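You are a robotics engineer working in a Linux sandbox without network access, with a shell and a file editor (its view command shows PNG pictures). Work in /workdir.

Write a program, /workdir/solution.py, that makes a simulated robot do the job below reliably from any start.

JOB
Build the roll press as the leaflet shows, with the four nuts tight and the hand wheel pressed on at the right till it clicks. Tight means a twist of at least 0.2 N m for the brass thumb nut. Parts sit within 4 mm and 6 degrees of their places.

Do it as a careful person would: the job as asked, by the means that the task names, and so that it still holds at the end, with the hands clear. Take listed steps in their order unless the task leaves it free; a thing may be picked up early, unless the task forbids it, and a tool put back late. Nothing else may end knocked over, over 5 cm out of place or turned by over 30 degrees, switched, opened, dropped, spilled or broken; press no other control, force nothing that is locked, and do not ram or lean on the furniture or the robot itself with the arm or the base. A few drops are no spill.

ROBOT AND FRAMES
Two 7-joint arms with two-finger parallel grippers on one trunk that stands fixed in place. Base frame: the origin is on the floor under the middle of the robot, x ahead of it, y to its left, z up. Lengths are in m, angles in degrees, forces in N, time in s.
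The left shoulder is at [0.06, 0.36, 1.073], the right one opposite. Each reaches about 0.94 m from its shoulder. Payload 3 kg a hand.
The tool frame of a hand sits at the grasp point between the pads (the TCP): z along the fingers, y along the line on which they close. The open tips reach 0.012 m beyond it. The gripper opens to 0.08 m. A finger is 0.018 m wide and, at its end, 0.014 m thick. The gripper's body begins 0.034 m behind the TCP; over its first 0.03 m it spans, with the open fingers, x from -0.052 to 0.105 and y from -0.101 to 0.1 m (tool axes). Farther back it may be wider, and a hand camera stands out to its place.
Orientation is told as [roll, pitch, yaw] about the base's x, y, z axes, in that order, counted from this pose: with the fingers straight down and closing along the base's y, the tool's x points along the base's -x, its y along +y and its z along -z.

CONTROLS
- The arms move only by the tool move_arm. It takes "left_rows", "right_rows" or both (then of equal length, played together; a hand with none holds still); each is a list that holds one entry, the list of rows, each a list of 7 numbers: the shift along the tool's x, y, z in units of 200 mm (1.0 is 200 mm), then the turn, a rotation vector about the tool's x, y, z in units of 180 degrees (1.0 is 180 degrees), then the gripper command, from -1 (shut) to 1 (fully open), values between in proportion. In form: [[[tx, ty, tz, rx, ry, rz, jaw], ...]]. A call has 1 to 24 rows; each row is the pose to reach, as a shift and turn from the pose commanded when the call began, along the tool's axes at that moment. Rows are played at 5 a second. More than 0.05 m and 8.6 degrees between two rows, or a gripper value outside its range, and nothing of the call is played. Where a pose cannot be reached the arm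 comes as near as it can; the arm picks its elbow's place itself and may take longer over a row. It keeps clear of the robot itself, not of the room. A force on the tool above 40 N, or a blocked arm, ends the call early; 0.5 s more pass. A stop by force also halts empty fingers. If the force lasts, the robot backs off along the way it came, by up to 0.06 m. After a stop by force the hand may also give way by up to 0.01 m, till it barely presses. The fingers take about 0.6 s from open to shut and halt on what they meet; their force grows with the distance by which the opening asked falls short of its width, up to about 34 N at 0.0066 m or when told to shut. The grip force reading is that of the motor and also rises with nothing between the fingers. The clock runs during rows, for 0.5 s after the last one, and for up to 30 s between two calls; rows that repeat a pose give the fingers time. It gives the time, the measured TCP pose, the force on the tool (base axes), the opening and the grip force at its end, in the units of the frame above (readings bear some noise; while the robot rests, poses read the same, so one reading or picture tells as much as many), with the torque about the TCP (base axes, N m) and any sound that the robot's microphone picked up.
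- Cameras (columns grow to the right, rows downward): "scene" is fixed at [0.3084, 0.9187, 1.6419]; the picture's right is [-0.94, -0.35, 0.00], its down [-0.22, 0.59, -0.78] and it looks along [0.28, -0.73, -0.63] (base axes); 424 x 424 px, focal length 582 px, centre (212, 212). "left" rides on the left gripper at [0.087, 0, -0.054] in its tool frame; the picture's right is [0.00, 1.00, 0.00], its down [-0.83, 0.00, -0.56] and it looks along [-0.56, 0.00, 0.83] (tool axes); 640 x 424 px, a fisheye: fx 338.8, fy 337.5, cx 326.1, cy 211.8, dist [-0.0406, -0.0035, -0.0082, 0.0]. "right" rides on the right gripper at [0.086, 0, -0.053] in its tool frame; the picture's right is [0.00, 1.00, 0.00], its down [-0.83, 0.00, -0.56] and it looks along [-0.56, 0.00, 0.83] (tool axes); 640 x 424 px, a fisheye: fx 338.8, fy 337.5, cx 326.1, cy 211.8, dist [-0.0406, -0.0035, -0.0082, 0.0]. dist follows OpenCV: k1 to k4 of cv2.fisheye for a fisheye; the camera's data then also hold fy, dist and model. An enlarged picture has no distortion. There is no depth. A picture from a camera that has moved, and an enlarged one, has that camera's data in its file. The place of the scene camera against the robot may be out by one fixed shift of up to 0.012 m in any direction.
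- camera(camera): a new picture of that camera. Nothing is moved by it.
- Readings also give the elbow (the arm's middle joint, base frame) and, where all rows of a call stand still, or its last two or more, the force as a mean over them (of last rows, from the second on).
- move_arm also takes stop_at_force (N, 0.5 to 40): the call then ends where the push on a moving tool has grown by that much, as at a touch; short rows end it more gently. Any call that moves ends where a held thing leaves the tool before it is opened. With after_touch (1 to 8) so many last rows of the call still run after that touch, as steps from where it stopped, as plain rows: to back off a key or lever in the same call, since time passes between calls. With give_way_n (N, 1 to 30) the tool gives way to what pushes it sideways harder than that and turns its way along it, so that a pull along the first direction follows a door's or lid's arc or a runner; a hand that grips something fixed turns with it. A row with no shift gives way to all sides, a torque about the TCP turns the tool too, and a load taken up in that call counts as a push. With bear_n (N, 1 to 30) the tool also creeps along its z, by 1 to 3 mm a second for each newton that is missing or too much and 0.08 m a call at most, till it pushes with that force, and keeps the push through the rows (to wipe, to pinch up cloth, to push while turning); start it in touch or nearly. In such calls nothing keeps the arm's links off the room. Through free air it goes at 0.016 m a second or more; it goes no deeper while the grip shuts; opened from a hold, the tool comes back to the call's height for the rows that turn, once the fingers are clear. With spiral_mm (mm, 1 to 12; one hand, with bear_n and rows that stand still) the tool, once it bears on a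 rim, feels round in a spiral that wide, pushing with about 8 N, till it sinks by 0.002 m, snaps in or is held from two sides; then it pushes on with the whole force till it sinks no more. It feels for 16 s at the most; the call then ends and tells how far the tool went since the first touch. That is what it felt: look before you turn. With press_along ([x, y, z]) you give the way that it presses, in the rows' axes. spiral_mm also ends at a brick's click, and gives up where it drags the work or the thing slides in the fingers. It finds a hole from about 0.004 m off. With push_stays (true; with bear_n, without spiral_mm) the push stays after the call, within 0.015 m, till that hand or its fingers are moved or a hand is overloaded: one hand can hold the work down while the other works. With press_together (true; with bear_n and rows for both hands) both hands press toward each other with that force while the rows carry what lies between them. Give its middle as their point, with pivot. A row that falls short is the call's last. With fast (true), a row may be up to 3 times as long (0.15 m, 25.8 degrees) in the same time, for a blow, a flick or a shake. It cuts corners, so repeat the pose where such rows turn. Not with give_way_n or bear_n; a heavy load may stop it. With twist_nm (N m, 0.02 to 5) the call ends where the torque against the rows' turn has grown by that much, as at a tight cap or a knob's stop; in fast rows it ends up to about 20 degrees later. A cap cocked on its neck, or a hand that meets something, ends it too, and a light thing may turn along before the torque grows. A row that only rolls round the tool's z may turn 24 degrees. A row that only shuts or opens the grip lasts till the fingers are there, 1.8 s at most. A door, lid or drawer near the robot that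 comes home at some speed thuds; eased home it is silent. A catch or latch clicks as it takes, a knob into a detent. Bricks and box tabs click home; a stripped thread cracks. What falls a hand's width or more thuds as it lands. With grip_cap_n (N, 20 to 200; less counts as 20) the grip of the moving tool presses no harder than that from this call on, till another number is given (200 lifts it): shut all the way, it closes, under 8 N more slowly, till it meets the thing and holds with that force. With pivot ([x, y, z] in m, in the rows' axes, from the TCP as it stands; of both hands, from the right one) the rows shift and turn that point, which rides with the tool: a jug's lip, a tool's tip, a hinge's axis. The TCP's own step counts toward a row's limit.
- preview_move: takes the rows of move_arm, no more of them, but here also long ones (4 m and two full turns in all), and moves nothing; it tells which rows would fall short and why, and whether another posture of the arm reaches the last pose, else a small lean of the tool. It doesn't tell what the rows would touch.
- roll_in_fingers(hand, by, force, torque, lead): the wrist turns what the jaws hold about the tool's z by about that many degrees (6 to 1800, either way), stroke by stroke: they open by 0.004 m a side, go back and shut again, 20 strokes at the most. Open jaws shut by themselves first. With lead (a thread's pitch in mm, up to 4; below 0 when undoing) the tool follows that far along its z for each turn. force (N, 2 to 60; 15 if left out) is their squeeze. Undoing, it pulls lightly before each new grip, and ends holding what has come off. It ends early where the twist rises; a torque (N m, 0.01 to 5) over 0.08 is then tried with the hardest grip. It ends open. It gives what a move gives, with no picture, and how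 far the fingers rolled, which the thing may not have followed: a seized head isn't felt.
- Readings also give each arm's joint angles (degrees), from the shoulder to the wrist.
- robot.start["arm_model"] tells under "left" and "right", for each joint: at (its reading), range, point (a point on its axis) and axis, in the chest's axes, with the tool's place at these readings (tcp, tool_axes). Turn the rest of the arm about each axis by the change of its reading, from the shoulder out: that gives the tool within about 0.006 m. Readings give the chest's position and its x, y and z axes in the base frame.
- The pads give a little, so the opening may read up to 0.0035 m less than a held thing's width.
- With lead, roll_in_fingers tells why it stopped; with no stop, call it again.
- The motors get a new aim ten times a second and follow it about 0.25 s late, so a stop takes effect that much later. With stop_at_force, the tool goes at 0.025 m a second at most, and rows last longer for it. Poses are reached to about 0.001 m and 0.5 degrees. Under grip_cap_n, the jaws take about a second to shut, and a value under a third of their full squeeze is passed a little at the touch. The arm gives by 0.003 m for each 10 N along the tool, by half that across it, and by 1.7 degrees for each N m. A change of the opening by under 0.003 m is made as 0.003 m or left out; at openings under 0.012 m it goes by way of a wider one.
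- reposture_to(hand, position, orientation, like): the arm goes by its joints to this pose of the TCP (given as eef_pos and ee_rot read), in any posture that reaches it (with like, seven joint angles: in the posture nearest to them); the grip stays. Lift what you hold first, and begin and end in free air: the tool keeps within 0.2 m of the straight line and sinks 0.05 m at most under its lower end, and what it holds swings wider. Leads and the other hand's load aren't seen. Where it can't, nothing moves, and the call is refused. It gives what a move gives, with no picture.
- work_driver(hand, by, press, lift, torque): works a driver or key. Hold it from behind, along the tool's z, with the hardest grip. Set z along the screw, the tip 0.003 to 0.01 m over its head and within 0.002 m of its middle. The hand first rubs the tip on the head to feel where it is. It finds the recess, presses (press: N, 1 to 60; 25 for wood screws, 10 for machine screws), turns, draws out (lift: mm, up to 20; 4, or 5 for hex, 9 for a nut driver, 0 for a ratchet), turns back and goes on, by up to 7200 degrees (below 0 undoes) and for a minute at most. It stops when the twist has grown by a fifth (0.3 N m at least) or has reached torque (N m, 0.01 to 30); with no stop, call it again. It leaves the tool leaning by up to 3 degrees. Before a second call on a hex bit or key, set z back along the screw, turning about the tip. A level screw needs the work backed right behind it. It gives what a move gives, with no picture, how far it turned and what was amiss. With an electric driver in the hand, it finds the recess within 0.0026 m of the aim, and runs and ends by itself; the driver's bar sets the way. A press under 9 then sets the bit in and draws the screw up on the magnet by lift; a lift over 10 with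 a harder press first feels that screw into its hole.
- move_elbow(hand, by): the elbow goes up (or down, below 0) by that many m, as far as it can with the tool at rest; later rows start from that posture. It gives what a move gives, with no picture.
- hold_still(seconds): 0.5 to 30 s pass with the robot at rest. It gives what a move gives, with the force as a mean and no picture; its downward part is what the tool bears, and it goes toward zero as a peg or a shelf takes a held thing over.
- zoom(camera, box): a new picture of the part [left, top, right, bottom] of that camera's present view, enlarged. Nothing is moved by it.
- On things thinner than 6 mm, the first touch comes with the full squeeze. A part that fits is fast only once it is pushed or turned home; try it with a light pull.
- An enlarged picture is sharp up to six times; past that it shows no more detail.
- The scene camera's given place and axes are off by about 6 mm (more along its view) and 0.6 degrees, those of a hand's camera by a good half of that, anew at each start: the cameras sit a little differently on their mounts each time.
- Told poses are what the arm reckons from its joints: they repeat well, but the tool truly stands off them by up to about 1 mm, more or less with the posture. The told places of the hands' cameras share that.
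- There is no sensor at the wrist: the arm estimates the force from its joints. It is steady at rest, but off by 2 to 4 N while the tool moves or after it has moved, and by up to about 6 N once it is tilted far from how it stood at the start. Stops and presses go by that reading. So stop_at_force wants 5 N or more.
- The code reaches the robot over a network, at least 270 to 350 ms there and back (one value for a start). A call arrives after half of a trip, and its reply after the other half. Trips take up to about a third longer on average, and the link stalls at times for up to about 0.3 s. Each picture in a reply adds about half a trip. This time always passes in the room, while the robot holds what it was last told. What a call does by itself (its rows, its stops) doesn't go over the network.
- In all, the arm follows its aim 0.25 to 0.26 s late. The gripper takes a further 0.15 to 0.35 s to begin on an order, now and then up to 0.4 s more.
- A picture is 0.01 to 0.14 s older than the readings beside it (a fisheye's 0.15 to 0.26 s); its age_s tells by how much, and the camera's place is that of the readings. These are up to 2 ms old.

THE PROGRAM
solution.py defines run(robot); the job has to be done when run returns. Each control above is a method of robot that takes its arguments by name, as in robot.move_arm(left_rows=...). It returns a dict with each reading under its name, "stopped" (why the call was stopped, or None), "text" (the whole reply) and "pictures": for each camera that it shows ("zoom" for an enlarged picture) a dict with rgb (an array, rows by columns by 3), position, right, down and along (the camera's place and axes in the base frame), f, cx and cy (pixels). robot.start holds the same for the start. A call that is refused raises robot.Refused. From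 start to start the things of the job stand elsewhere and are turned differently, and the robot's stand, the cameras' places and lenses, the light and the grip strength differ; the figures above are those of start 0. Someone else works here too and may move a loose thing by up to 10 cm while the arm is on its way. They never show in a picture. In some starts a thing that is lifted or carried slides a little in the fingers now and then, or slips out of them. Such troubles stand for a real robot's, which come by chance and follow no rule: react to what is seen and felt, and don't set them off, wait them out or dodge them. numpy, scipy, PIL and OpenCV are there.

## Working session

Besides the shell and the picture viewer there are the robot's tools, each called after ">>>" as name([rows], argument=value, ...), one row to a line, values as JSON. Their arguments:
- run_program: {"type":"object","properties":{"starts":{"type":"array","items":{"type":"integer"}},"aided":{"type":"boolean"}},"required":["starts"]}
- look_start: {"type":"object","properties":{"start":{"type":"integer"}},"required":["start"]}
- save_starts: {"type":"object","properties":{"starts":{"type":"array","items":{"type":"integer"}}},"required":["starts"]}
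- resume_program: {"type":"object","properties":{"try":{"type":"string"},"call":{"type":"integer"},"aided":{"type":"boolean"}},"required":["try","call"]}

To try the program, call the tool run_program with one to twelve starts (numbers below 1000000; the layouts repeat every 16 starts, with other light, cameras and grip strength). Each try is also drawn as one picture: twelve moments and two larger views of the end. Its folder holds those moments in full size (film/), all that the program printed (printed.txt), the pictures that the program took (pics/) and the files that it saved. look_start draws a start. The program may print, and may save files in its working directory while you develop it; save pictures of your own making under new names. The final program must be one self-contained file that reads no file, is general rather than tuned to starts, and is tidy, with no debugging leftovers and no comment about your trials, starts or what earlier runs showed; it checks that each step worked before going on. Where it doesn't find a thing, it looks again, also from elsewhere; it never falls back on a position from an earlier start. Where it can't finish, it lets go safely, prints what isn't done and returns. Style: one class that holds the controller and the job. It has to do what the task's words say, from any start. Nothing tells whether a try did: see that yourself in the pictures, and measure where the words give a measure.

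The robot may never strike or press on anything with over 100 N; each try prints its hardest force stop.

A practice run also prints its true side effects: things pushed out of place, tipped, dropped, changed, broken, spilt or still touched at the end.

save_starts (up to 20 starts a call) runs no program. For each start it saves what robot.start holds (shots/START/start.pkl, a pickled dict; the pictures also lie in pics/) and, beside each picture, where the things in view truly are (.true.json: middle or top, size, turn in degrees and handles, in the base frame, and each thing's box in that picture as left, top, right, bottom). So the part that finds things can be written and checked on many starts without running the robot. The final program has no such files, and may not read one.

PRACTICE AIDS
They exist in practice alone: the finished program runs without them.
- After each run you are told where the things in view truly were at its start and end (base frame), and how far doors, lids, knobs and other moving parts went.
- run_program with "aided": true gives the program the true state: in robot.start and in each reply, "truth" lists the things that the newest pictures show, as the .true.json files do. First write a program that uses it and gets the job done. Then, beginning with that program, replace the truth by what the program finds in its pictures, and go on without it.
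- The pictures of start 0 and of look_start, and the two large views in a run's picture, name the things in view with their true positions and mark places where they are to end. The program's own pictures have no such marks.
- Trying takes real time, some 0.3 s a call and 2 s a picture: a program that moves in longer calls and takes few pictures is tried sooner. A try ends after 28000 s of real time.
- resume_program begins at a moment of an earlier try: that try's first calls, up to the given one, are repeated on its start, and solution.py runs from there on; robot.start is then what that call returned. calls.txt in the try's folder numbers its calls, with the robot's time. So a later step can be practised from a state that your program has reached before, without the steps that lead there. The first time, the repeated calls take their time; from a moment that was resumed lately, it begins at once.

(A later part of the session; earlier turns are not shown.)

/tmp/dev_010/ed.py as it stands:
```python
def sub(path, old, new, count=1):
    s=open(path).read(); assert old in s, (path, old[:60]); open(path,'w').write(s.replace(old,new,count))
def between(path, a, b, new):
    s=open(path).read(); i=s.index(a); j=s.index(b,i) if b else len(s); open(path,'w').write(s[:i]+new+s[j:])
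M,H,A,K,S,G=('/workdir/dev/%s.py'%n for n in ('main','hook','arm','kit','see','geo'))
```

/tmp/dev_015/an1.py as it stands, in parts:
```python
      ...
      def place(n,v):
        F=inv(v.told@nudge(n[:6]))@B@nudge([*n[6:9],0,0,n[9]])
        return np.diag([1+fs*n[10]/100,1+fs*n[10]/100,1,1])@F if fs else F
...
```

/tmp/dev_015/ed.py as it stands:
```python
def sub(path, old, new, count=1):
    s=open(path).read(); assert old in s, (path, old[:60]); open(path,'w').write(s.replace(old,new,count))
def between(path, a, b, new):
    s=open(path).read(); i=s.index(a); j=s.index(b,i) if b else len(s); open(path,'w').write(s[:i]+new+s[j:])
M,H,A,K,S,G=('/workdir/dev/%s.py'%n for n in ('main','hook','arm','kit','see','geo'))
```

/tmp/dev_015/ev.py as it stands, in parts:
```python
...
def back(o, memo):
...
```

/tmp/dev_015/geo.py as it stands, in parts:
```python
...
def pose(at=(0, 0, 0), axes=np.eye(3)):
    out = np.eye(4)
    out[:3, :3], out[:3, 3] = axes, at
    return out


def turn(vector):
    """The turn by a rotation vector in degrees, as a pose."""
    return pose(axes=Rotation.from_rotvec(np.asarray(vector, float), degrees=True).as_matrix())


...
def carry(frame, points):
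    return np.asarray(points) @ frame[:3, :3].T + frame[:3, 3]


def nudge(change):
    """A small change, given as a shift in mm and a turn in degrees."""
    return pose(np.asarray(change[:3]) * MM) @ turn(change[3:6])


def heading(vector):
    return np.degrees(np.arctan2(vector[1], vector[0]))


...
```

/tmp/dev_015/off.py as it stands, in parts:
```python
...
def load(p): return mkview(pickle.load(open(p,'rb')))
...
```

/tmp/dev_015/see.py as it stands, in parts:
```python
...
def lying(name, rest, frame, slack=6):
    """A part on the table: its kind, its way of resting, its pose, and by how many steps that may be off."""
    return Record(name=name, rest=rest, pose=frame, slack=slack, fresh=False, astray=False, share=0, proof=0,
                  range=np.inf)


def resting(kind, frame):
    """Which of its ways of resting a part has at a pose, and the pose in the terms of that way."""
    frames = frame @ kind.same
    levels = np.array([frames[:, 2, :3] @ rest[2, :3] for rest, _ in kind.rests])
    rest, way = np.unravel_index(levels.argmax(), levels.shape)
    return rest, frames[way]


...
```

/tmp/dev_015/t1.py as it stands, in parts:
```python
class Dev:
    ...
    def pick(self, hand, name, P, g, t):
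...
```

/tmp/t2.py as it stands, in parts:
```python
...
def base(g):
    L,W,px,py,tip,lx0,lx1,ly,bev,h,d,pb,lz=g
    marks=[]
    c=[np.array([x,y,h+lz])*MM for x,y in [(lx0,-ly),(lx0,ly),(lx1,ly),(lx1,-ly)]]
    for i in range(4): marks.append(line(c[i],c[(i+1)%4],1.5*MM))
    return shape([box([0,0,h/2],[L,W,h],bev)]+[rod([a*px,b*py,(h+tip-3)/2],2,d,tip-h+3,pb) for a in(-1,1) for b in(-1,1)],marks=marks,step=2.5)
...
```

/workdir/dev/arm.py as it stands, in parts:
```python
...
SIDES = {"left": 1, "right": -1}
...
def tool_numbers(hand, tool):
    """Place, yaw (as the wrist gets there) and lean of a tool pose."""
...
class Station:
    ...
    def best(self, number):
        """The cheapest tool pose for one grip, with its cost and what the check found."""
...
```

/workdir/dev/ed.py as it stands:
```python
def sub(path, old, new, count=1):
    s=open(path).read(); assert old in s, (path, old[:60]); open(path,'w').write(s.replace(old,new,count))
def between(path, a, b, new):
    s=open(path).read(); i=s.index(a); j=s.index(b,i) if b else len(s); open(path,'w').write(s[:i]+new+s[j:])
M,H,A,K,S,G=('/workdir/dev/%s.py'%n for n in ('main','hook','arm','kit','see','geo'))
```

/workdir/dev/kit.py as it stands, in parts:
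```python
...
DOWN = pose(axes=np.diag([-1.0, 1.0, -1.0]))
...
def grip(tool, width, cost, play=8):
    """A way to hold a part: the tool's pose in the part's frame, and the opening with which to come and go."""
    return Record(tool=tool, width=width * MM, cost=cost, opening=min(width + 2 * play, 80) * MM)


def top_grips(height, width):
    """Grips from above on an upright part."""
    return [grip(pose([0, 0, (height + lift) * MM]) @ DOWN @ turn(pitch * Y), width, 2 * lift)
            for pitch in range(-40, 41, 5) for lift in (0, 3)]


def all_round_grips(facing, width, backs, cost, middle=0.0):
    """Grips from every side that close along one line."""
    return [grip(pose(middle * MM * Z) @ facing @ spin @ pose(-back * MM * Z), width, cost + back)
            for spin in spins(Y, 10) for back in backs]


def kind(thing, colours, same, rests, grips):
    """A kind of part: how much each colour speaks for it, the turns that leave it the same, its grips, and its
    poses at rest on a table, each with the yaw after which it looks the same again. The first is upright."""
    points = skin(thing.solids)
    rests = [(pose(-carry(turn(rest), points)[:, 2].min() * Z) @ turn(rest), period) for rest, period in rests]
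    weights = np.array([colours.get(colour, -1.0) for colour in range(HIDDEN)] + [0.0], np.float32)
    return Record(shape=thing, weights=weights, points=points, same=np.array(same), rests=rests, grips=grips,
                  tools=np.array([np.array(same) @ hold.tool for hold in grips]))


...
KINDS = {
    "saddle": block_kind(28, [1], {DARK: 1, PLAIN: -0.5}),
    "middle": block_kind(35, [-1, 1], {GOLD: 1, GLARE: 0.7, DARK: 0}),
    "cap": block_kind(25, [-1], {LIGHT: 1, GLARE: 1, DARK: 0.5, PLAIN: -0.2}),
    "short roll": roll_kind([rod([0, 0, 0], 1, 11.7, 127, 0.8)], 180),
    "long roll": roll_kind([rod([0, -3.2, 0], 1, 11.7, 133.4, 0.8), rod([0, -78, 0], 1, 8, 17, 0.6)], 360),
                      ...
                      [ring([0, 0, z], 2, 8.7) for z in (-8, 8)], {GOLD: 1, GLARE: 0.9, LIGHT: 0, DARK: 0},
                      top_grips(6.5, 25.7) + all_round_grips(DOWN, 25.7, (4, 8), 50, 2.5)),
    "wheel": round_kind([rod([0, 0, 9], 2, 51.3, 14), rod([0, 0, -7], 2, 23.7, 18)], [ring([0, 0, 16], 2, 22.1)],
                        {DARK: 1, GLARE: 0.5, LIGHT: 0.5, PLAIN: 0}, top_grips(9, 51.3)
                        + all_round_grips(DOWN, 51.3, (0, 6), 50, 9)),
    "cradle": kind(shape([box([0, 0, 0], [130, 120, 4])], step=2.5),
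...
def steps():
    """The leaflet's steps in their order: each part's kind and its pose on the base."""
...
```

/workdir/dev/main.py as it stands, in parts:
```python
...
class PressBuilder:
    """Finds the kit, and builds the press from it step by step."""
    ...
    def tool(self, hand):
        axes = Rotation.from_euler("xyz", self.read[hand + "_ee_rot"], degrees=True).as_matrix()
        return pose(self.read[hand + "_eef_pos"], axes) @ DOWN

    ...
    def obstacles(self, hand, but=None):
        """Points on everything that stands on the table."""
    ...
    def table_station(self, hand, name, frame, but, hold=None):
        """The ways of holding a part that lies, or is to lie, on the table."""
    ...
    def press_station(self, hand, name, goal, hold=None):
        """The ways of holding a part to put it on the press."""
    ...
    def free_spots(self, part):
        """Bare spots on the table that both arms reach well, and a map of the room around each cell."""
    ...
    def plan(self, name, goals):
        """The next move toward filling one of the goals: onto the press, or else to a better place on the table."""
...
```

```bash
cd /workdir; cat dev/see.py | sed -n 1,346p
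```

```text
# ---------------------------------------------------------------- finding things on the table

CELL = 2 * MM
CUBE = 3 * MM
PROOF = 0.52
CELLS = np.stack(np.meshgrid(np.arange(0.44, 1.12, CELL), np.arange(-0.9, 0.9, CELL), indexing="ij"), -1)


def cells_at(height):
    return np.dstack([CELLS, np.full(CELLS.shape[:2], height)])


def cast(eye, points, height):
    """Where the rays from the eye through points meet a level plane."""
    return eye + (points - eye) * ((eye[2] - height) / np.maximum(eye[2] - points[..., 2:], 1e-3))


def paint(image, spots, value=1):
    """Fills the convex hull of spots given as (column, row)."""
    hull = cv2.convexHull(np.round(np.clip(spots, -2000, 2000) * 8).astype(np.int32))
    cv2.fillConvexPoly(image, hull, value, shift=3)


def swell(mask, cells):
    return cv2.dilate(mask.astype(np.uint8), cv2.getStructuringElement(cv2.MORPH_ELLIPSE, (2 * cells + 1,) * 2)) > 0


def patches(mask, least, most=np.inf):
    """The solid patches of a mask whose area, in square mm, lies between two bounds."""
    mask = cv2.morphologyEx(mask.astype(np.uint8), cv2.MORPH_OPEN, np.ones((3, 3), np.uint8))
    count, numbers, stats, _ = cv2.connectedComponentsWithStats(swell(mask, 1).astype(np.uint8))
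    return [numbers == n for n in range(1, count) if least < stats[n, cv2.CC_STAT_AREA] * (CELL / MM) ** 2 < most]


def label_table(view, height, covers, bench):
    """The colour class that a picture shows at each cell of the table's plane."""
    hidden = np.zeros(view.rgb.shape[:2], np.uint8)
    for thing, frame in covers:
        for points in thing.hulls:
            paint(hidden, to_pixels(view, carry(inv(view.eye) @ frame, points)))
    points = carry(inv(view.eye), cells_at(height))
    pixels = to_pixels(view, points)
    seen = (in_picture(view, pixels) & (unit(points)[..., 2] > 0.55)
            & (np.linalg.norm(CELLS - view.eye[:2, 3], axis=-1) < 1.8 * (view.eye[2, 3] - height))
            & (sample(swell(hidden, 3).astype(np.uint8), pixels) == 0))
    rgb = sample(cv2.GaussianBlur(view.rgb.astype(np.float32), (0, 0), 0.7), pixels)
    log = np.log(rgb + 4)
    tone = np.dstack([log.mean(2), log[..., 0] - log[..., 1], log[..., 1] - log[..., 2]])
    grey = seen & bench & (np.abs(tone[..., 1]) < 0.17) & (np.abs(tone[..., 2] - 0.12) < 0.2)
    if grey.sum() < 100:
        return np.full(seen.shape, HIDDEN, np.uint8)
    typical = table = np.median(tone[grey], 0)
    likely = seen * np.exp(-((tone[..., 1] - typical[1]) / 0.065) ** 2)
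    coarse = np.s_[::5, ::5]
    for slack in (0.35, 0.2, 0.15):
        misfit = ((tone - table)[coarse] / [slack, 0.1, 0.1]) ** 2
        weight = (likely[coarse] * np.exp(-misfit.sum(2)))[..., None]
        smooth = cv2.GaussianBlur(np.dstack([weight * tone[coarse], weight]), (0, 0), 2.5)
        table = cv2.resize((smooth[..., :3] + 0.01 * typical) / (smooth[..., 3:] + 0.01), seen.shape[::-1])
    bright, red, warm = np.moveaxis(tone - table, -1, 0)
    tests = {HIDDEN: ~seen, RED: (red > 0.3) & (warm < 0.6 * red), BLUE: warm < -0.45, FLOOR: red < -0.22,
             GOLD: (warm > 0.22) & (red > -0.05), GLARE: rgb[..., 0] > 245, DARK: bright < -0.25, LIGHT: bright > 0.22}
    return np.select(list(tests.values()), list(tests), PLAIN).astype(np.uint8)


def outline(thing, frame, eye, height, size):
    """The cells that a thing hides from the eye, in a square centred on the cell behind its middle."""
    image = np.zeros((size, size), np.uint8)
    centre = cast(eye, frame[:3, 3], height)
    for points in thing.hulls:
        paint(image, (cast(eye, carry(frame, points), height) - centre)[:, 1::-1] / CELL + size // 2)
    return image


def cell_of(points):
    return np.round((points[..., :2] - CELLS[0, 0]) / CELL).astype(int)


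def window(image, cell, size, outside):
    """The square of an image that is centred on a cell."""
    shift = np.float32([[1, 0, size // 2 - cell[1]], [0, 1, size // 2 - cell[0]]])
    return cv2.warpAffine(image, shift, (size, size), flags=cv2.INTER_NEAREST, borderValue=outside)


def hides(thing, frame, eye, height):
    """The cells that a thing hides from the eye."""
    image = np.zeros(CELLS.shape[:2], np.uint8)
    for points in thing.hulls:
        paint(image, (cast(eye, carry(frame, points), height)[:, :2] - CELLS[0, 0])[:, ::-1] / CELL)
    return image > 0


def lying(name, rest, frame, slack=6):
    """A part on the table: its kind, its way of resting, its pose, and by how many steps that may be off."""
    return Record(name=name, rest=rest, pose=frame, slack=slack, fresh=False, astray=False, share=0, proof=0,
                  range=np.inf)


def resting(kind, frame):
    """Which of its ways of resting a part has at a pose, and the pose in the terms of that way."""
    frames = frame @ kind.same
    levels = np.array([frames[:, 2, :3] @ rest[2, :3] for rest, _ in kind.rests])
    rest, way = np.unravel_index(levels.argmax(), levels.shape)
    return rest, frames[way]


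def match_outline(name, labels, blob, eye, height):
    """For each way that a kind can lie, the pose whose outline best covers its colours near a blob."""
    kind, spots = KINDS[name], np.argwhere(blob)
    cell = np.round((spots.min(0) + spots.max(0)) / 2).astype(int)
    size = 2 * int(np.linalg.norm(kind.points, axis=1).max() * 1.4 / CELL + 4) + 1
    slack = max(np.ptp(spots, axis=0).max() // 2 - size // 5, 6)
    wide = size + 2 * slack
    worth = kind.weights[window(labels, cell, wide, HIDDEN)]
    worth = np.where(swell(window(blob.astype(np.uint8), cell, wide, 0), 3), worth, np.minimum(worth, 0))

    def behind(shift, rest):
        spot = np.array([*(CELLS[tuple(cell)] + shift * CELL), height])
        return pose(cast(eye, spot, height + rest[2, 3]) - rest[:3, 3])

    def trial(rest, yaw):
        image = outline(kind.shape, behind(0, rest) @ turn(yaw * Z) @ rest, eye, height, size)
        gains = cv2.matchTemplate(worth, image.astype(np.float32), cv2.TM_CCORR)
        return gains.max() * (CELL / MM) ** 2, yaw, *np.unravel_index(gains.argmax(), gains.shape)

    found = []
    for number, (rest, period) in enumerate(kind.rests):
        best = max(trial(rest, yaw) for yaw in range(0, min(period, 180), 18))
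        if period > 1:
            best = max(best, trial(rest, best[1] - 6), trial(rest, best[1] + 6))
        gain, yaw, *shift = best
        found += [(gain, lying(name, number, behind(np.array(shift) - slack, rest) @ turn((yaw + half) * Z) @ rest))
                  for half in range(0, period, 180)]
    return found


def guesses_at(blob, labels, eye, height):
    """Parts that a blob may show: those whose outlines fit it best, and round ones under its bright spots."""
    colours = np.bincount(labels[blob], minlength=HIDDEN + 1) * (CELL / MM) ** 2
    ranked = sorted((entry for name, kind in KINDS.items()
                     if name not in ("long roll", "cradle") and colours @ (kind.weights > 0.5) > 100
                     for entry in match_outline(name, labels, blob, eye, height)),
                    key=lambda entry: -entry[0] * (1.5 if entry[1].rest == 0 else 1))
    guesses = [guess for gain, guess in ranked[:7] if gain > 0.5 * ranked[0][0]]
    for spot in patches(blob & np.isin(labels, (LIGHT, GLARE, RED)), 120, 1000):
        middle = np.array([*CELLS[spot].mean(0), height])
        for name in ("spring", "nut", "wheel"):
            half = KINDS[name].rests[0][0][2, 3]
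            guesses.append(lying(name, 0, pose(cast(eye, middle, height + 2 * half) - half * Z)))
    return guesses


def slide(frame, numbers):
    """A pose moved by x, y, z in mm and turned about the vertical by degrees."""
    return pose(frame[:3, 3] + np.asarray(numbers[:3]) * MM, turn(numbers[3] * Z)[:3, :3] @ frame[:3, :3])


def in_camera(view, covers):
    return [(thing, inv(view.eye) @ frame) for thing, frame in covers]


def refine(guess, view, labels, height, covers):
    """A part with its edges fitted to a picture, and with how well edges and colours bear it out."""
    kind, eye = KINDS[guess.name], view.eye[:3, 3]
    term = view, kind.shape, lambda numbers: inv(view.eye) @ slide(guess.pose, numbers), in_camera(view, covers)
    ticks = 1.25 * np.arange(-guess.slack, guess.slack + 1)
    numbers, hits = best_fit(term, [ticks, ticks, [0], 2 * ticks if kind.rests[guess.rest][1] > 1 else [0]],
                             [9, 9, 0.01, 15])
    part = lying(guess.name, guess.rest, slide(guess.pose, numbers), guess.slack)
    part.cells, part.range = hides(kind.shape, part.pose, eye, height), np.linalg.norm(part.pose[:3, 3] - eye)
    inside = np.append(labels[part.cells], HIDDEN)
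    around = np.append(labels[swell(part.cells, 5) & ~swell(part.cells, 2)], HIDDEN)
    part.whole = (np.concatenate([inside, around]) != HIDDEN).mean()
    part.free = np.isin(around, (PLAIN, YELLOW, HIDDEN)).mean()
    part.share, part.fill = hits.mean(), kind.weights[inside].mean()
    part.proof = part.share + 0.3 * part.fill + 0.4 * (part.free - 1) - 0.15 * (part.rest > 0)
    part.merit = (part.proof - 0.4) * len(hits) + 0.1 * part.fill * len(inside)
    return part


def stub_contrast(frame, view, labels, height):
    """How much the place where a long roll at this pose has its stub stands out; nan if it is hidden."""
    patch = np.stack(np.meshgrid(np.arange(-9, 10), np.arange(-83, -72, 2), 0), -1)[:, :, 0] * MM
    points, eye = carry(frame, patch), (inv(frame) @ view.eye)[:3, 3]
    cells = np.clip(cell_of(cast(view.eye[:3, 3], points, height)), 0, np.array(labels.shape) - 1)
    clear = np.all([labels[cells[..., 0], cells[..., 1]] != HIDDEN]
                   + [hit_depth(solid, eye, patch - eye, -2 * MM) > 1 for solid in KINDS["short roll"].shape.solids],
                   (0, 2))
    if clear.sum() < 3:
        return np.nan
    across = np.median(sample(view.lab, to_pixels(view, carry(inv(view.eye), points)))[clear], 0)
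    flanks = across[:3].mean(0), across[-3:].mean(0)
    return np.min([np.linalg.norm(across[6:13] - flank, axis=1) for flank in flanks], 0).max()


def name_roll(part, view, labels, height, hints):
    """Tells the long roll from the short one by its stub, seen now or else before, and which way it lies."""
    frames = [part.pose @ end for end in spins(Z, 180)]
    before = [9 * any(hint.name == "long roll" and alike(KINDS[hint.name], hint.pose, frame, 0.02, 40)
                      for hint in hints) for frame in frames]
    contrasts = np.array([stub_contrast(frame, view, labels, height) for frame in frames])
    contrasts = np.where(np.isnan(contrasts), before, contrasts)
    part.name, part.pose = "long roll" if contrasts.max() > 8 else "short roll", frames[contrasts.argmax()]


def find_parts(view, labels, height, covers, bounds, hints):
    """The loose parts that a picture shows among the cells of a mask. Hints are parts as they may well lie."""
    found, taken = [], np.zeros(labels.shape, bool)
    trials = [refine(hint, view, labels, height, covers) for hint in hints]
    sure = [part for part in trials if part.proof > (0.55 if "roll" in part.name else 0.9)]
    fresh = bounds
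    for _ in range(3):
        settled = np.any([taken] + [swell(part.cells, 3) for part in sure], 0)
        for blob in patches(~np.isin(labels, (PLAIN, YELLOW, BLUE, FLOOR, HIDDEN)) & ~settled, 150, 20000):
            if bounds[blob].mean() > 0.5 and fresh[blob].any():
                trials += [refine(guess, view, labels, height, covers)
                           for guess in guesses_at(blob, labels, view.eye[:3, 3], height)]
        before = taken
        for part in sorted(trials, key=lambda part: -part.merit):
            if part.proof > PROOF and part.whole > 0.5 and taken[part.cells].mean() < 0.4:
                found.append(part)
                taken = taken | swell(part.cells, 3)
        labels, fresh = np.where(taken & (labels != HIDDEN), PLAIN, labels), swell(taken & ~before, 2)
    for part in found:
        if "roll" in part.name:
            name_roll(part, view, labels, height, hints)
    return [part for part in found if part.whole > 0.85]


def find_cradle(view, labels, height, covers, bench):
    """The pose of the rolls' cradle, if a picture shows all of it."""
    for blob in patches(swell((labels == GOLD) & bench, 8), 12000):
        _, guess = match_outline("cradle", labels, blob, view.eye[:3, 3], height)[0]
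        trials = [refine(lying("cradle", 0, guess.pose @ turn(yaw * Z)), view, labels, height, covers)
                  for yaw in (0, 90)]
        best = max(trials, key=lambda trial: trial.share)
        if best.share > 0.45 and best.fill > 0.45 and best.whole > 0.9:
            return best.pose
    return None


def vote_space(kind, sights, corner, base):
    """How much several views agree that each cube of the space beyond a corner has the colours of a kind."""
    grid = corner + np.stack(np.mgrid[:140, :140, :70], -1).astype(np.float32) * CUBE
    height, low, block = base[2, 3] - BASE_HEIGHT, carry(inv(base), grid[:, :, :15]), BASE.solids[0]
    votes, voters = 0, 2
    for view, labels, _ in sights:
        cells = np.clip(cell_of(cast(view.eye[:3, 3], grid, height)), 0, np.array(labels.shape) - 1)
        colours, eye = labels[cells[..., 0], cells[..., 1]], (inv(base) @ view.eye)[:3, 3]
        colours[:, :, :15][hit_depth(block, eye, low - eye) < 1] = HIDDEN
        votes, voters = votes + kind.weights[colours], voters + (colours != HIDDEN)
    votes[:, :, :15][(low[..., 2] < -BASE_HEIGHT - MM) | (gap_to(block, low) < -MM)] = -2
    return (votes / voters).astype(np.float32)


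def vote_poses(kind, sights, spot, base):
    """Poses near a spot, level or of any tilt, that put a part's surface on its own colours in several views."""
    corner, chance = np.array([*(spot[:2] - 70 * CUBE), base[2, 3] - BASE_HEIGHT - CUBE]), np.random.default_rng(0)
    votes, points = vote_space(kind, sights, corner, base), 0.9 * chance.choice(kind.points, 60)

    def worth(middles, axes):
        cubes = np.round(((middles - corner)[:, None] + points @ np.swapaxes(axes, -1, -2)) / CUBE).astype(int)
        return votes.take(np.ravel_multi_index(np.moveaxis(cubes, -1, 0), votes.shape, mode="clip")).mean(-1)

    def climb(middle, axes, freedom):
        for scale in (3, 2, 1):
            changes = np.vstack([np.zeros(6), chance.normal(0, scale, (150, 6)) * freedom])
            tries = middle + changes[:, :3] * MM, Rotation.from_rotvec(changes[:, 3:], True).as_matrix() @ axes
            scores = worth(*tries)
            middle, axes = (values[scores.argmax()] for values in tries)
        return scores.max(), pose(middle, axes)

    likely = np.argsort(-ndimage.uniform_filter(votes, 5).ravel())[:4500:3]
    middles, poses = corner + np.stack(np.unravel_index(likely, votes.shape), 1) * CUBE, []
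    groups = [([(turn(yaw * Z) @ rest)[:3, :3] for yaw in range(0, period, 10)], 0, 2) for rest, period in kind.rests]
    for turns, tilt, count in groups + [(Rotation.random(400, 0).as_matrix(), 2.5, 5)]:
        table = np.array([worth(middles, axes) for axes in turns])
        found = [climb(middles[table[way].argmax()], turns[way], [1, 1, 1, tilt, tilt, 2.5])
                 for way in np.argsort(-table.max(1))[:6 * count]]
        limit = len(poses) + count
        for score, frame in sorted(found, key=lambda entry: -entry[0]):
            if score > 0.1 and len(poses) < limit and not any(alike(kind, frame, old, 5 * MM, 15) for old in poses):
                poses.append(frame)
    return poses


def levelled(kind, frame):
    """A part's pose, turned about its middle into the nearest of its ways of resting."""
    rest, frame = resting(kind, frame)
    axis = np.cross(frame[:3, :3] @ kind.rests[rest][0][2, :3], Z)
    return pose(frame[:3, 3], turn(np.degrees(axis))[:3, :3] @ frame[:3, :3])


def find_astray(name, sights, spot, base):
    """A part that lies anyhow near a spot, or None. A sight is a view with its labels and its covers."""
    kind = KINDS[name]

    def fit(rough, level=False):
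        def place(numbers):
            return slide(rough, numbers) if level else rough @ nudge(numbers)

        terms = [(view, kind.shape, lambda numbers, view=view: inv(view.eye) @ place(numbers), covers)
                 for view, _, covers in sights]
        numbers, hits = fit_edges(terms, [6, 6, 6, 10] + [10, 10] * (not level), [5, 4, 3, 2, 1.5, 1, 1])
        hits = np.concatenate(hits)
        return Record(pose=place(numbers), share=hits.mean(), merit=(hits - 0.4).sum())

    places = [base @ goal for step in steps() for wanted, goal in step if wanted == name]
    best = max(map(fit, vote_poses(kind, sights, spot, base) + places), key=lambda entry: entry.merit)
    for _ in range(2):
        others = [fit(best.pose @ turn(angle * axis)) for axis in (X, Y, Z) for angle in (90, 180)]
        best = max(best, fit(best.pose), *others, key=lambda entry: entry.merit)
    level = fit(levelled(kind, best.pose), True)
    best = level if level.share > best.share - 0.04 else best
    part = lying(name, *resting(kind, best.pose))
    part.astray, part.share = True, best.share
    return part if best.share > 0.6 else None


def overlap(one, other):
    points = carry(inv(one.pose) @ other.pose, KINDS[other.name].points)
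    solids = KINDS[one.name].shape.solids
    return min(gap_to(solid, points).min() for solid in solids) < -MM or np.linalg.norm(points.mean(0)) < 0.012


def map_bench(labelled, height, base):
    """The cells on which parts may lie, and points on the leaflet that leans back behind the base."""
    seen = np.sum([labels != HIDDEN for labels in labelled], 0)
    other = np.sum([~np.isin(labels, (PLAIN, HIDDEN)) for labels in labelled], 0)
    x, y = CELLS[:, 0, 0], CELLS[0, :, 1]
    off = other.sum(1) > 0.6 * seen.sum(1)
    front = x[off & (x < base[0] - 0.1)].max(initial=x[0])
    rows = (x > front) & (x < front + 0.38)
    off = other[rows].sum(0) > 0.75 * seen[rows].sum(0)
    sides = y[off & (y < base[1] - 0.2)].max(initial=y[0]), y[off & (y > base[1] + 0.2)].min(initial=y[-1])
    bench = (x > front)[:, None] & (y > sides[0]) & (y < sides[1])
    behind = bench & np.any([labels == LIGHT for labels in labelled], 0) & (CELLS[..., 0] > base[0] + 0.1)
    wall = [np.zeros((0, 3))]
    for sheet in patches(behind, 9000):
        sheet = np.maximum.accumulate(sheet, 0)
        bench &= ~sheet
        foot = np.array([[*CELLS[sheet[:, n].argmax(), n], height] for n in np.flatnonzero(sheet.any(0))[::6]])
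        wall += [foot + [0.5 * up, 0, up] for up in np.arange(0, 0.3, 0.015)]
    return bench & (np.hypot(CELLS[..., 0], np.abs(CELLS[..., 1]) - 0.36) < 1.04), np.vstack(wall)
```

```bash
cd /workdir; cat > dev/ev9.py <<'EOF'
exec(open('/workdir/dev/ev.py').read())
from multiprocessing import Pool
def nums(hand,t):
    n=tool_numbers(hand,t); return f'{n[0]*1000:.0f},{n[1]*1000:.0f},{n[2]*1000:.0f} y{n[3]:.0f} l{np.hypot(n[4],n[5]):.0f}'
TAG={'saddle':'sadd','middle':'midd','cap':'cap','spring':'spri','nut':'nut','wheel':'whee'}
def one(case):
    run,name,rest,seed=case
    rng=np.random.default_rng(seed)
    f=sorted(glob.glob(f'{run}/state_*_{TAG[name]}.pkl'))[0]
    b=PressBuilder.__new__(PressBuilder); b.__dict__.update(back(pickle.load(open(f,'rb')),{})); b.doubted=set()
    b.loose=[p for p in b.loose if p.name!=name]
    kind=KINDS[name]; base=b.base['left']
    pts=b.obstacles('left')
    for _ in range(1000):
        at=base[:3,3]+[rng.uniform(-0.2,0.0),rng.uniform(-0.25,0.25),0]; at[2]=b.table
        fr=pose(at)@turn(rng.uniform(0,360)*Z)@kind.rests[rest][0]
        own=carry(fr,kind.points)
        if np.linalg.norm(own[::5,None,:2]-pts[None,::3,:2],axis=-1).min()>0.012: break
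    b.loose.append(lying(name,rest,fr))
    goals=[g for st in steps() for n,g in st if n==name]
    out=f'{run[-7:]} {name} r{rest} at {(at-base[:3,3])[:2]*1000} h{heading(fr[:3,0]):.0f}:'
    for n in range(6):
        t=time.time(); m=b.plan(name,goals)
        if not m: out+=' NO'; break
        out+=f' [{m.hand[0]} c{m.cost:.0f} w{m.grip.width*1000:.0f} l{np.hypot(*tool_numbers(m.hand,m.pick.tool)[4:]):.0f}>{np.hypot(*tool_numbers(m.hand,m.place.tool)[4:]):.0f} {time.time()-t:.0f}s'
        b.loose.remove(m.part); b.aim[m.hand]=m.place.tool
        if m.goal is not None: out+=' PRESS]'; break
        b.loose.append(lying(name,*resting(kind,m.place.frame))); out+=f' r{b.loose[-1].rest}]'
    return out
if __name__=='__main__':
    cv2.setNumThreads(1)
    runs=['runs/015_start32','runs/015_start33','runs/015_start34','runs/015_start35']
    names=sys.argv[2:] or TAG
    cases=[(runs[k%4],n,r,100*k+r) for n in names for r in range(1,len(KINDS[n].rests)) for k in range(int(sys.argv[1]))]
    for o in Pool(2).imap(one,cases): print(o,flush=True)
EOF
OMP_NUM_THREADS=1 timeout 570 python3 dev/ev9.py 4
```

```text
start32 saddle r1 at [-194.488  126.757] h-166: [l c143 w76 l0>90 23s PRESS]
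start33 saddle r1 at [-155.095  152.748] h-115: [r c141 w28 l23>67 73s r2] [l c63 w20 l70>20 1s PRESS]
start34 saddle r1 at [-153.444  -35.836] h-70: [l c145 w76 l10>80 18s PRESS]
start35 saddle r1 at [-14.625 192.193] h-96: [l c148 w76 l0>90 25s PRESS]
start32 saddle r2 at [-181.617   50.05 ] h-98: [r c63 w20 l70>20 1s PRESS]
start33 saddle r2 at [-168.002   42.972] h-63: [r c82 w20 l50>40 17s PRESS]
start34 saddle r2 at [-130.743  -28.172] h-66: [r c117 w20 l0>0 76s r2] [l c61 w20 l70>20 1s PRESS]
start35 saddle r2 at [  -2.104 -194.172] h-13: [r c121 w20 l0>0 95s r2] [r c61 w20 l70>20 1s PRESS]
start32 saddle r3 at [ -83.568 -202.936] h156: [r c233 w20 l20>70 88s r2] [l c81 w20 l50>40 21s PRESS]
start33 saddle r3 at [-112.264   -9.297] h-94: [r c799 w20 l3>3 94s r3] [r c211 w20 l30>60 87s r2] [l c63 w20 l70>20 1s PRESS]
start34 saddle r3 at [-153.804  -91.497] h-50: [l c218 w20 l20>70 87s r2] [l c76 w20 l50>40 17s PRESS]
start35 saddle r3 at [-157.114  -41.589] h-69: [r c212 w20 l20>70 94s r2] [r c72 w20 l50>40 0s PRESS]
start32 middle r1 at [-194.488  126.757] h-166: [l c139 w76 l0>90 15s PRESS]
start33 middle r1 at [-155.095  152.748] h-115: [l c146 w76 l0>90 9s PRESS]
start34 middle r1 at [-153.444  -35.836] h-70: [l c139 w76 l0>90 14s PRESS]
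start35 middle r1 at [-14.625 192.193] h-96: [l c138 w76 l0>90 19s PRESS]
start32 middle r2 at [-181.617   50.05 ] h-98: [r c56 w20 l65>25 1s PRESS]
start33 middle r2 at [-168.002   42.972] h-63: [l c74 w20 l65>25 1s PRESS]
start34 middle r2 at [-130.743  -28.172] h-66: [r c84 w20 l50>40 16s PRESS]
start35 middle r2 at [-137.823 -182.509] h166: [l c62 w20 l60>30 1s PRESS]
start32 cap r1 at [-194.488  126.757] h-166: [l c141 w76 l0>90 13s PRESS]
start33 cap r1 at [ -81.744 -102.836] h-28: [r c145 w76 l0>90 12s PRESS]
start34 cap r1 at [-169.722   21.398] h-40: [r c142 w76 l0>90 20s PRESS]
start35 cap r1 at [-14.625 192.193] h-96: [l c141 w76 l0>90 23s PRESS]
start32 cap r2 at [-181.617   50.05 ] h-98: [r c55 w20 l65>25 0s PRESS]
start33 cap r2 at [-168.002   42.972] h-63: [r c70 w20 l50>40 1s PRESS]
start34 cap r2 at [-130.743  -28.172] h-66: [r c148 w20 l0>0 22s r2] [l c51 w20 l60>30 0s PRESS]
```

```bash
cd /workdir; OMP_NUM_THREADS=1 timeout 570 python3 dev/ev9.py 3 spring nut wheel
```

```text
start32 spring r1 at [-194.488  126.757] h-166: [l c98 w18 l0>90 5s PRESS]
start33 spring r1 at [ -81.744 -102.836] h-28: [r c98 w18 l10>80 5s PRESS]
start34 spring r1 at [-81.605  92.037] h-173: [l c137 w18 l0>90 7s PRESS]
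start32 nut r1 at [-194.488  126.757] h-166: [l c96 w26 l0>90 6s PRESS]
start33 nut r1 at [ -81.744 -102.836] h-28: [r c96 w26 l10>80 6s PRESS]
start34 nut r1 at [-81.605  92.037] h-173: [l c105 w26 l0>90 7s PRESS]
start32 nut r2 at [-147.678 -100.754] h-67: [r c813 w26 l3>3 60s r2] [l c810 w26 l0>0 53s r2] [l c807 w26 l0>0 53s r2] [l c806 w26 l0>0 59s r2] [l c807 w26 l0>0 54s r2] [l c806 w26 l0>0 65s r2]
start33 nut r2 at [-168.002   42.972] h-63: [r c810 w26 l0>0 60s r2] [l c810 w26 l0>0 67s r2] [l c808 w26 l0>0 40s r2] [r c807 w26 l0>0 70s r2] [l c807 w26 l0>0 76s r2] [r c807 w26 l0>0 79s r2]
```

```bash
cd /workdir; python3 - <<'EOF'
exec(open('dev/ed.py').read())
sub(K,"""top_grips(6.5, 25.7) + all_round_grips(DOWN, 25.7, (4, 8), 50, 2.5)),""","""top_grips(6.5, 25.7) + all_round_grips(DOWN, 25.7, (4, 8), 50, 2.5)
                      + all_round_grips(DOWN, 25.7, (7,), 90, -4.5)[13:24]),""")
EOF
python3 - <<'EOF'
exec(open('/workdir/dev/ev.py').read())
for g in KINDS['nut'].grips[-11:]: print(g.tool[:3,3]*1000, g.tool[:3,2])
EOF
sed -i 's/for n in range(6):/for n in range(4):/' dev/ev9.py
OMP_NUM_THREADS=1 timeout 560 python3 dev/ev9.py 2 nut wheel
```

```text
[ 5.362  0.    -9.   ] [-0.766  0.     0.643]
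[ 4.5    0.    -9.862] [-0.643  0.     0.766]
[  3.5     0.    -10.562] [-0.5    0.     0.866]
[  2.394   0.    -11.078] [-0.342  0.     0.94 ]
[  1.216   0.    -11.394] [-0.174  0.     0.985]
[  0.    0.  -11.5] [-0.  0.  1.]
[ -1.216   0.    -11.394] [0.174 0.    0.985]
[ -2.394   0.    -11.078] [0.342 0.    0.94 ]
[ -3.5     0.    -10.562] [0.5   0.    0.866]
[-4.5    0.    -9.862] [0.643 0.    0.766]
[-5.362  0.    -9.   ] [0.766 0.    0.643]
start32 nut r1 at [-194.488  126.757] h-166: [l c96 w26 l0>90 6s PRESS]
start33 nut r1 at [ -81.744 -102.836] h-28: [r c96 w26 l10>80 7s PRESS]
start32 nut r2 at [-147.678 -100.754] h-67: [r c813 w26 l3>3 68s r2] [l c810 w26 l0>0 65s r2] [l c807 w26 l0>0 70s r2] [l c806 w26 l0>0 76s r2]
start33 nut r2 at [-168.002   42.972] h-63: [r c810 w26 l0>0 66s r2] [l c810 w26 l0>0 85s r2] [l c808 w26 l0>0 52s r2] [r c807 w26 l0>0 91s r2]
start32 wheel r1 at [-97.636 225.232] h52: [r c82 w51 l25>20 9s PRESS]
start33 wheel r1 at [-155.095  152.748] h-115: [r c94 w51 l33>33 10s PRESS]
```

```bash
cd /workdir; cat > /tmp/d1.py <<'EOF'
exec(open('/workdir/dev/ev.py').read())
for name,tag in (('nut','nut'),('wheel','whee')):
    f=sorted(glob.glob(f'runs/015_start32/state_*_{tag}.pkl'))[0]
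    b=PressBuilder.__new__(PressBuilder); b.__dict__.update(back(pickle.load(open(f,'rb')),{})); b.doubted=set()
    b.loose=[p for p in b.loose if p.name!=name]
    kind=KINDS[name]
    spots,_=b.free_spots(None); print(spots[:3])
    L=[]
    for r in range(3):
        least=np.full(len(kind.grips),np.inf)
        for yaw in range(0,kind.rests[r][1],30):
            fr=pose(spots[0])@turn(yaw*Z)@kind.rests[r][0]
            for h in SIDES:
                st=b.table_station(h,name,fr,None)
                least=np.minimum(least,[st.best(k).cost for k in range(len(kind.grips))])
        L.append(least)
    goal=[g for st in steps() for n,g in st if n==name][0]
    P=np.min([[st.best(k).cost for k in range(len(kind.grips))] for st in (b.press_station(h,name,goal) for h in SIDES)],0)
    for k,g in enumerate(kind.grips):
        if np.isfinite(L[2][k]): print(name,k,g.tool[:3,3]*1000,g.tool[:3,2],[round(l[k]) if np.isfinite(l[k]) else None for l in L],P[k])
EOF
OMP_NUM_THREADS=1 timeout 560 python3 /tmp/d1.py
```

```text
[array([ 0.654, -0.118,  0.74 ]), array([0.626, 0.07 , 0.74 ]), array([ 0.704, -0.246,  0.74 ])]
nut 108 [  3.5     0.    -10.562] [-0.5    0.     0.866] [None, None, 28] inf
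nut 109 [  2.394   0.    -11.078] [-0.342  0.     0.94 ] [None, None, 16] inf
nut 110 [  1.216   0.    -11.394] [-0.174  0.     0.985] [None, None, 10] inf
nut 111 [  0.    0.  -11.5] [-0.  0.  1.] [None, None, 6] inf
nut 112 [ -1.216   0.    -11.394] [0.174 0.    0.985] [None, None, 11] inf
nut 113 [ -2.394   0.    -11.078] [0.342 0.    0.94 ] [None, None, 13] inf
nut 114 [ -3.5     0.    -10.562] [0.5   0.    0.866] [None, None, 17] inf
nut 115 [-4.5    0.    -9.862] [0.643 0.    0.766] [None, None, 20] inf
nut 116 [-5.362  0.    -9.   ] [0.766 0.    0.643] [None, None, 24] inf
[array([ 0.64 , -0.122,  0.74 ]), array([ 0.656, -0.18 ,  0.74 ]), array([ 0.64 , -0.238,  0.74 ])]
```

```bash
cd /workdir; for r in runs/0{07,08,09,10,13,15}_*; do if ! grep -q DEVDROP $r/log.txt 2>/dev/null; then echo -n "$(basename $r): "; grep -E "^!!" $r/log.txt | grep -E "slip|slid|leaves|left the" | sed 's/!! setback: //; s/the //; s/ has / /' | cut -c1-40 | tr '\n' ';'; echo; fi; done
```

```text
007_start0: 
007_start1: 
007_start11: 
007_start2: 
007_start3: 
007_start5: 
007_start7: 
007_start8: 
008_start0: 
008_start2: 
008_start5: 
008_start7: 
009_start0: 
009_start2: 
009_start5: short roll slid too far in the fingers;short roll slid too far in the fingers;short roll slid too far in the fingers;short roll slid too far in the fingers;
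010_start1: 
010_start10: stopped in row 10 (left hand): held thin;stopped in row 1 (right hand): held thin;long roll slid too far in the fingers;stopped in row 5 (right hand): held thin;stopped in row 2 (left hand): held thing;nut slid too far in the fingers;
010_start11: 
010_start3: 
010_start4: 
010_start5: 
010_start6: 
010_start7: 
010_start8: stopped in row 1 (left hand): held thing;stopped in row 7 (right hand): held thin;
010_start9: stopped in row 9 (left hand): held thing;
013_start16: stopped in row 5 (right hand): held thin;
013_start18: 
013_start23: 
013_start24: 
013_start25: stopped in row 11 (left hand): held thin;
013_start26: stopped in row 5 (left hand): held thing;
013_start28: stopped in row 4 (left hand): held thing;stopped in row 5 (right hand): held thin;
013_start29: 
013_start30: stopped in row 5 (right hand): held thin;
013_start31: stopped in row 1 (left hand): held thing;
015_start32: 
015_start33: 
015_start34: 
015_start35: stopped in row 1 (right hand): held thin;
015_start36: stopped in row 7 (left hand): held thing;stopped in row 5 (right hand): held thin;
015_start37: 
015_start38: stopped in row 5 (left hand): held thing;middle slid too far in the fingers;middle slid too far in the fingers;
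015_start39: stopped in row 8 (left hand): held thing;middle slid too far in the fingers;middle slid too far in the fingers;middle slid too far in the fingers;
015_start42: 
015_start43: 
015_start45: stopped in row 8 (right hand): held thin;
015_start46: 
```

```bash
cd /workdir; for r in runs/0{10,13,15}_*; do awk -v r=$(basename $r) '/^== /{h=$2" "$3; n++} /^!!.*held thin/{print r, n, h}' $r/log.txt; done
```

```text
010_start10 1 saddle #35
010_start10 4 saddle #130
010_start10 10 long roll
010_start10 25 nut #528
010_start8 7 cap #118
010_start8 12 spring #182
010_start9 11 spring #217
013_start16 7 cap #142
013_start25 7 cap #131
013_start26 8 cap #180
013_start28 1 saddle #35
013_start28 29 wheel #1085
013_start30 13 nut #243
013_start31 26 nut #890
015_start35 12 spring #203
015_start36 1 saddle #36
015_start36 18 nut #300
015_start38 4 middle #98
015_start39 5 middle #195
015_start45 11 spring #183
```

```bash
cd /workdir; python3 - <<'EOF'
exec(open('dev/ed.py').read())
sub(K,"""                      + all_round_grips(DOWN, 25.7, (7,), 90, -4.5)[13:24]),""","""                      + [grip(nudge([8.4, 0, -9.1, 0, -30, 0]), 25.7, 90)]),""")
sub(K,"all_round_grips(DOWN, 51.3, (0, 6), 50, 9)","all_round_grips(DOWN, 51.3, (0, 6, 12), 50, 9)")
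EOF
grep -n "def nudge" -A4 dev/geo.py
OMP_NUM_THREADS=1 timeout 560 python3 /tmp/d1.py
```

```text
51:def nudge(change):
52-    """A small change, given as a shift in mm and a turn in degrees."""
53-    return pose(np.asarray(change[:3]) * MM) @ turn(change[3:6])
54-
55-
[array([ 0.654, -0.118,  0.74 ]), array([0.626, 0.07 , 0.74 ]), array([ 0.704, -0.246,  0.74 ])]
nut 106 [ 8.4  0.  -9.1] [-0.5    0.     0.866] [None, 29, 29] inf
[array([ 0.64 , -0.122,  0.74 ]), array([ 0.656, -0.18 ,  0.74 ]), array([ 0.64 , -0.238,  0.74 ])]
wheel 81 [ 6.     0.    -1.392] [-0.5    0.     0.866] [None, 29, 30] inf
wheel 84 [ 4.104  0.    -2.276] [-0.342  0.     0.94 ] [None, None, 17] inf
wheel 87 [ 2.084  0.    -2.818] [-0.174  0.     0.985] [None, None, 9] inf
wheel 90 [ 0.  0. -3.] [-0.  0.  1.] [None, None, 2] inf
wheel 93 [-2.084  0.    -2.818] [0.174 0.    0.985] [None, None, 8] inf
wheel 96 [-4.104  0.    -2.276] [0.342 0.    0.94 ] [None, None, 13] inf
wheel 99 [-6.     0.    -1.392] [0.5   0.    0.866] [None, None, 17] inf
```

```bash
cd /workdir; python3 - <<'EOF'
exec(open('dev/ed.py').read())
sub(K,"""                      + [grip(nudge([8.4, 0, -9.1, 0, -30, 0]), 25.7, 90)]),""","""                      + [turnover_grip(8.4, 9.1, 25.7)]),""")
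sub(K,"all_round_grips(DOWN, 51.3, (0, 6, 12), 50, 9)","all_round_grips(DOWN, 51.3, (0, 6), 50, 9) + [turnover_grip(2, 1.6, 51.3)]")
sub(K,'''def kind(thing,''','''def turnover_grip(aside, above, width):
    """The slanted grip with which a round part that lies upside down can be laid on its side."""
    return grip(nudge([aside, 0, -above, 0, -30, 0]), width, 90)


def kind(thing,''')
EOF
sed -i 's/for r in range(1,len(KINDS\[n\].rests))/for r in range(int(os.environ.get("R",1)),len(KINDS[n].rests))/' dev/ev9.py
R=2 OMP_NUM_THREADS=1 timeout 570 python3 dev/ev9.py 4 nut wheel
```

```text
start32 nut r2 at [-147.678 -100.754] h-67: [r c264 w26 l30>60 84s r1] [r c97 w26 l20>70 9s PRESS]
start33 nut r2 at [-168.002   42.972] h-63: [r c263 w26 l30>60 84s r1] [r c96 w26 l0>90 8s PRESS]
start34 nut r2 at [-130.743  -28.172] h-66: [r c272 w26 l30>60 95s r1] [r c96 w26 l0>90 9s PRESS]
start35 nut r2 at [ -88.719 -154.315] h89: [r c264 w26 l30>60 86s r1] [r c96 w26 l0>90 8s PRESS]
start32 wheel r2 at [-147.678 -100.754] h-67: [r c217 w51 l30>60 86s r1] [r c48 w51 l50>50 0s PRESS]
start33 wheel r2 at [-168.002   42.972] h-63: [r c217 w51 l30>60 80s r1] [r c50 w51 l50>50 0s PRESS]
start34 wheel r2 at [-130.743  -28.172] h-66: [l c266 w51 l30>60 92s r1] [r c88 w51 l25>20 9s PRESS]
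start35 wheel r2 at [ -88.719 -154.315] h89: [r c216 w51 l30>60 87s r1] [r c48 w51 l50>50 0s PRESS]
```

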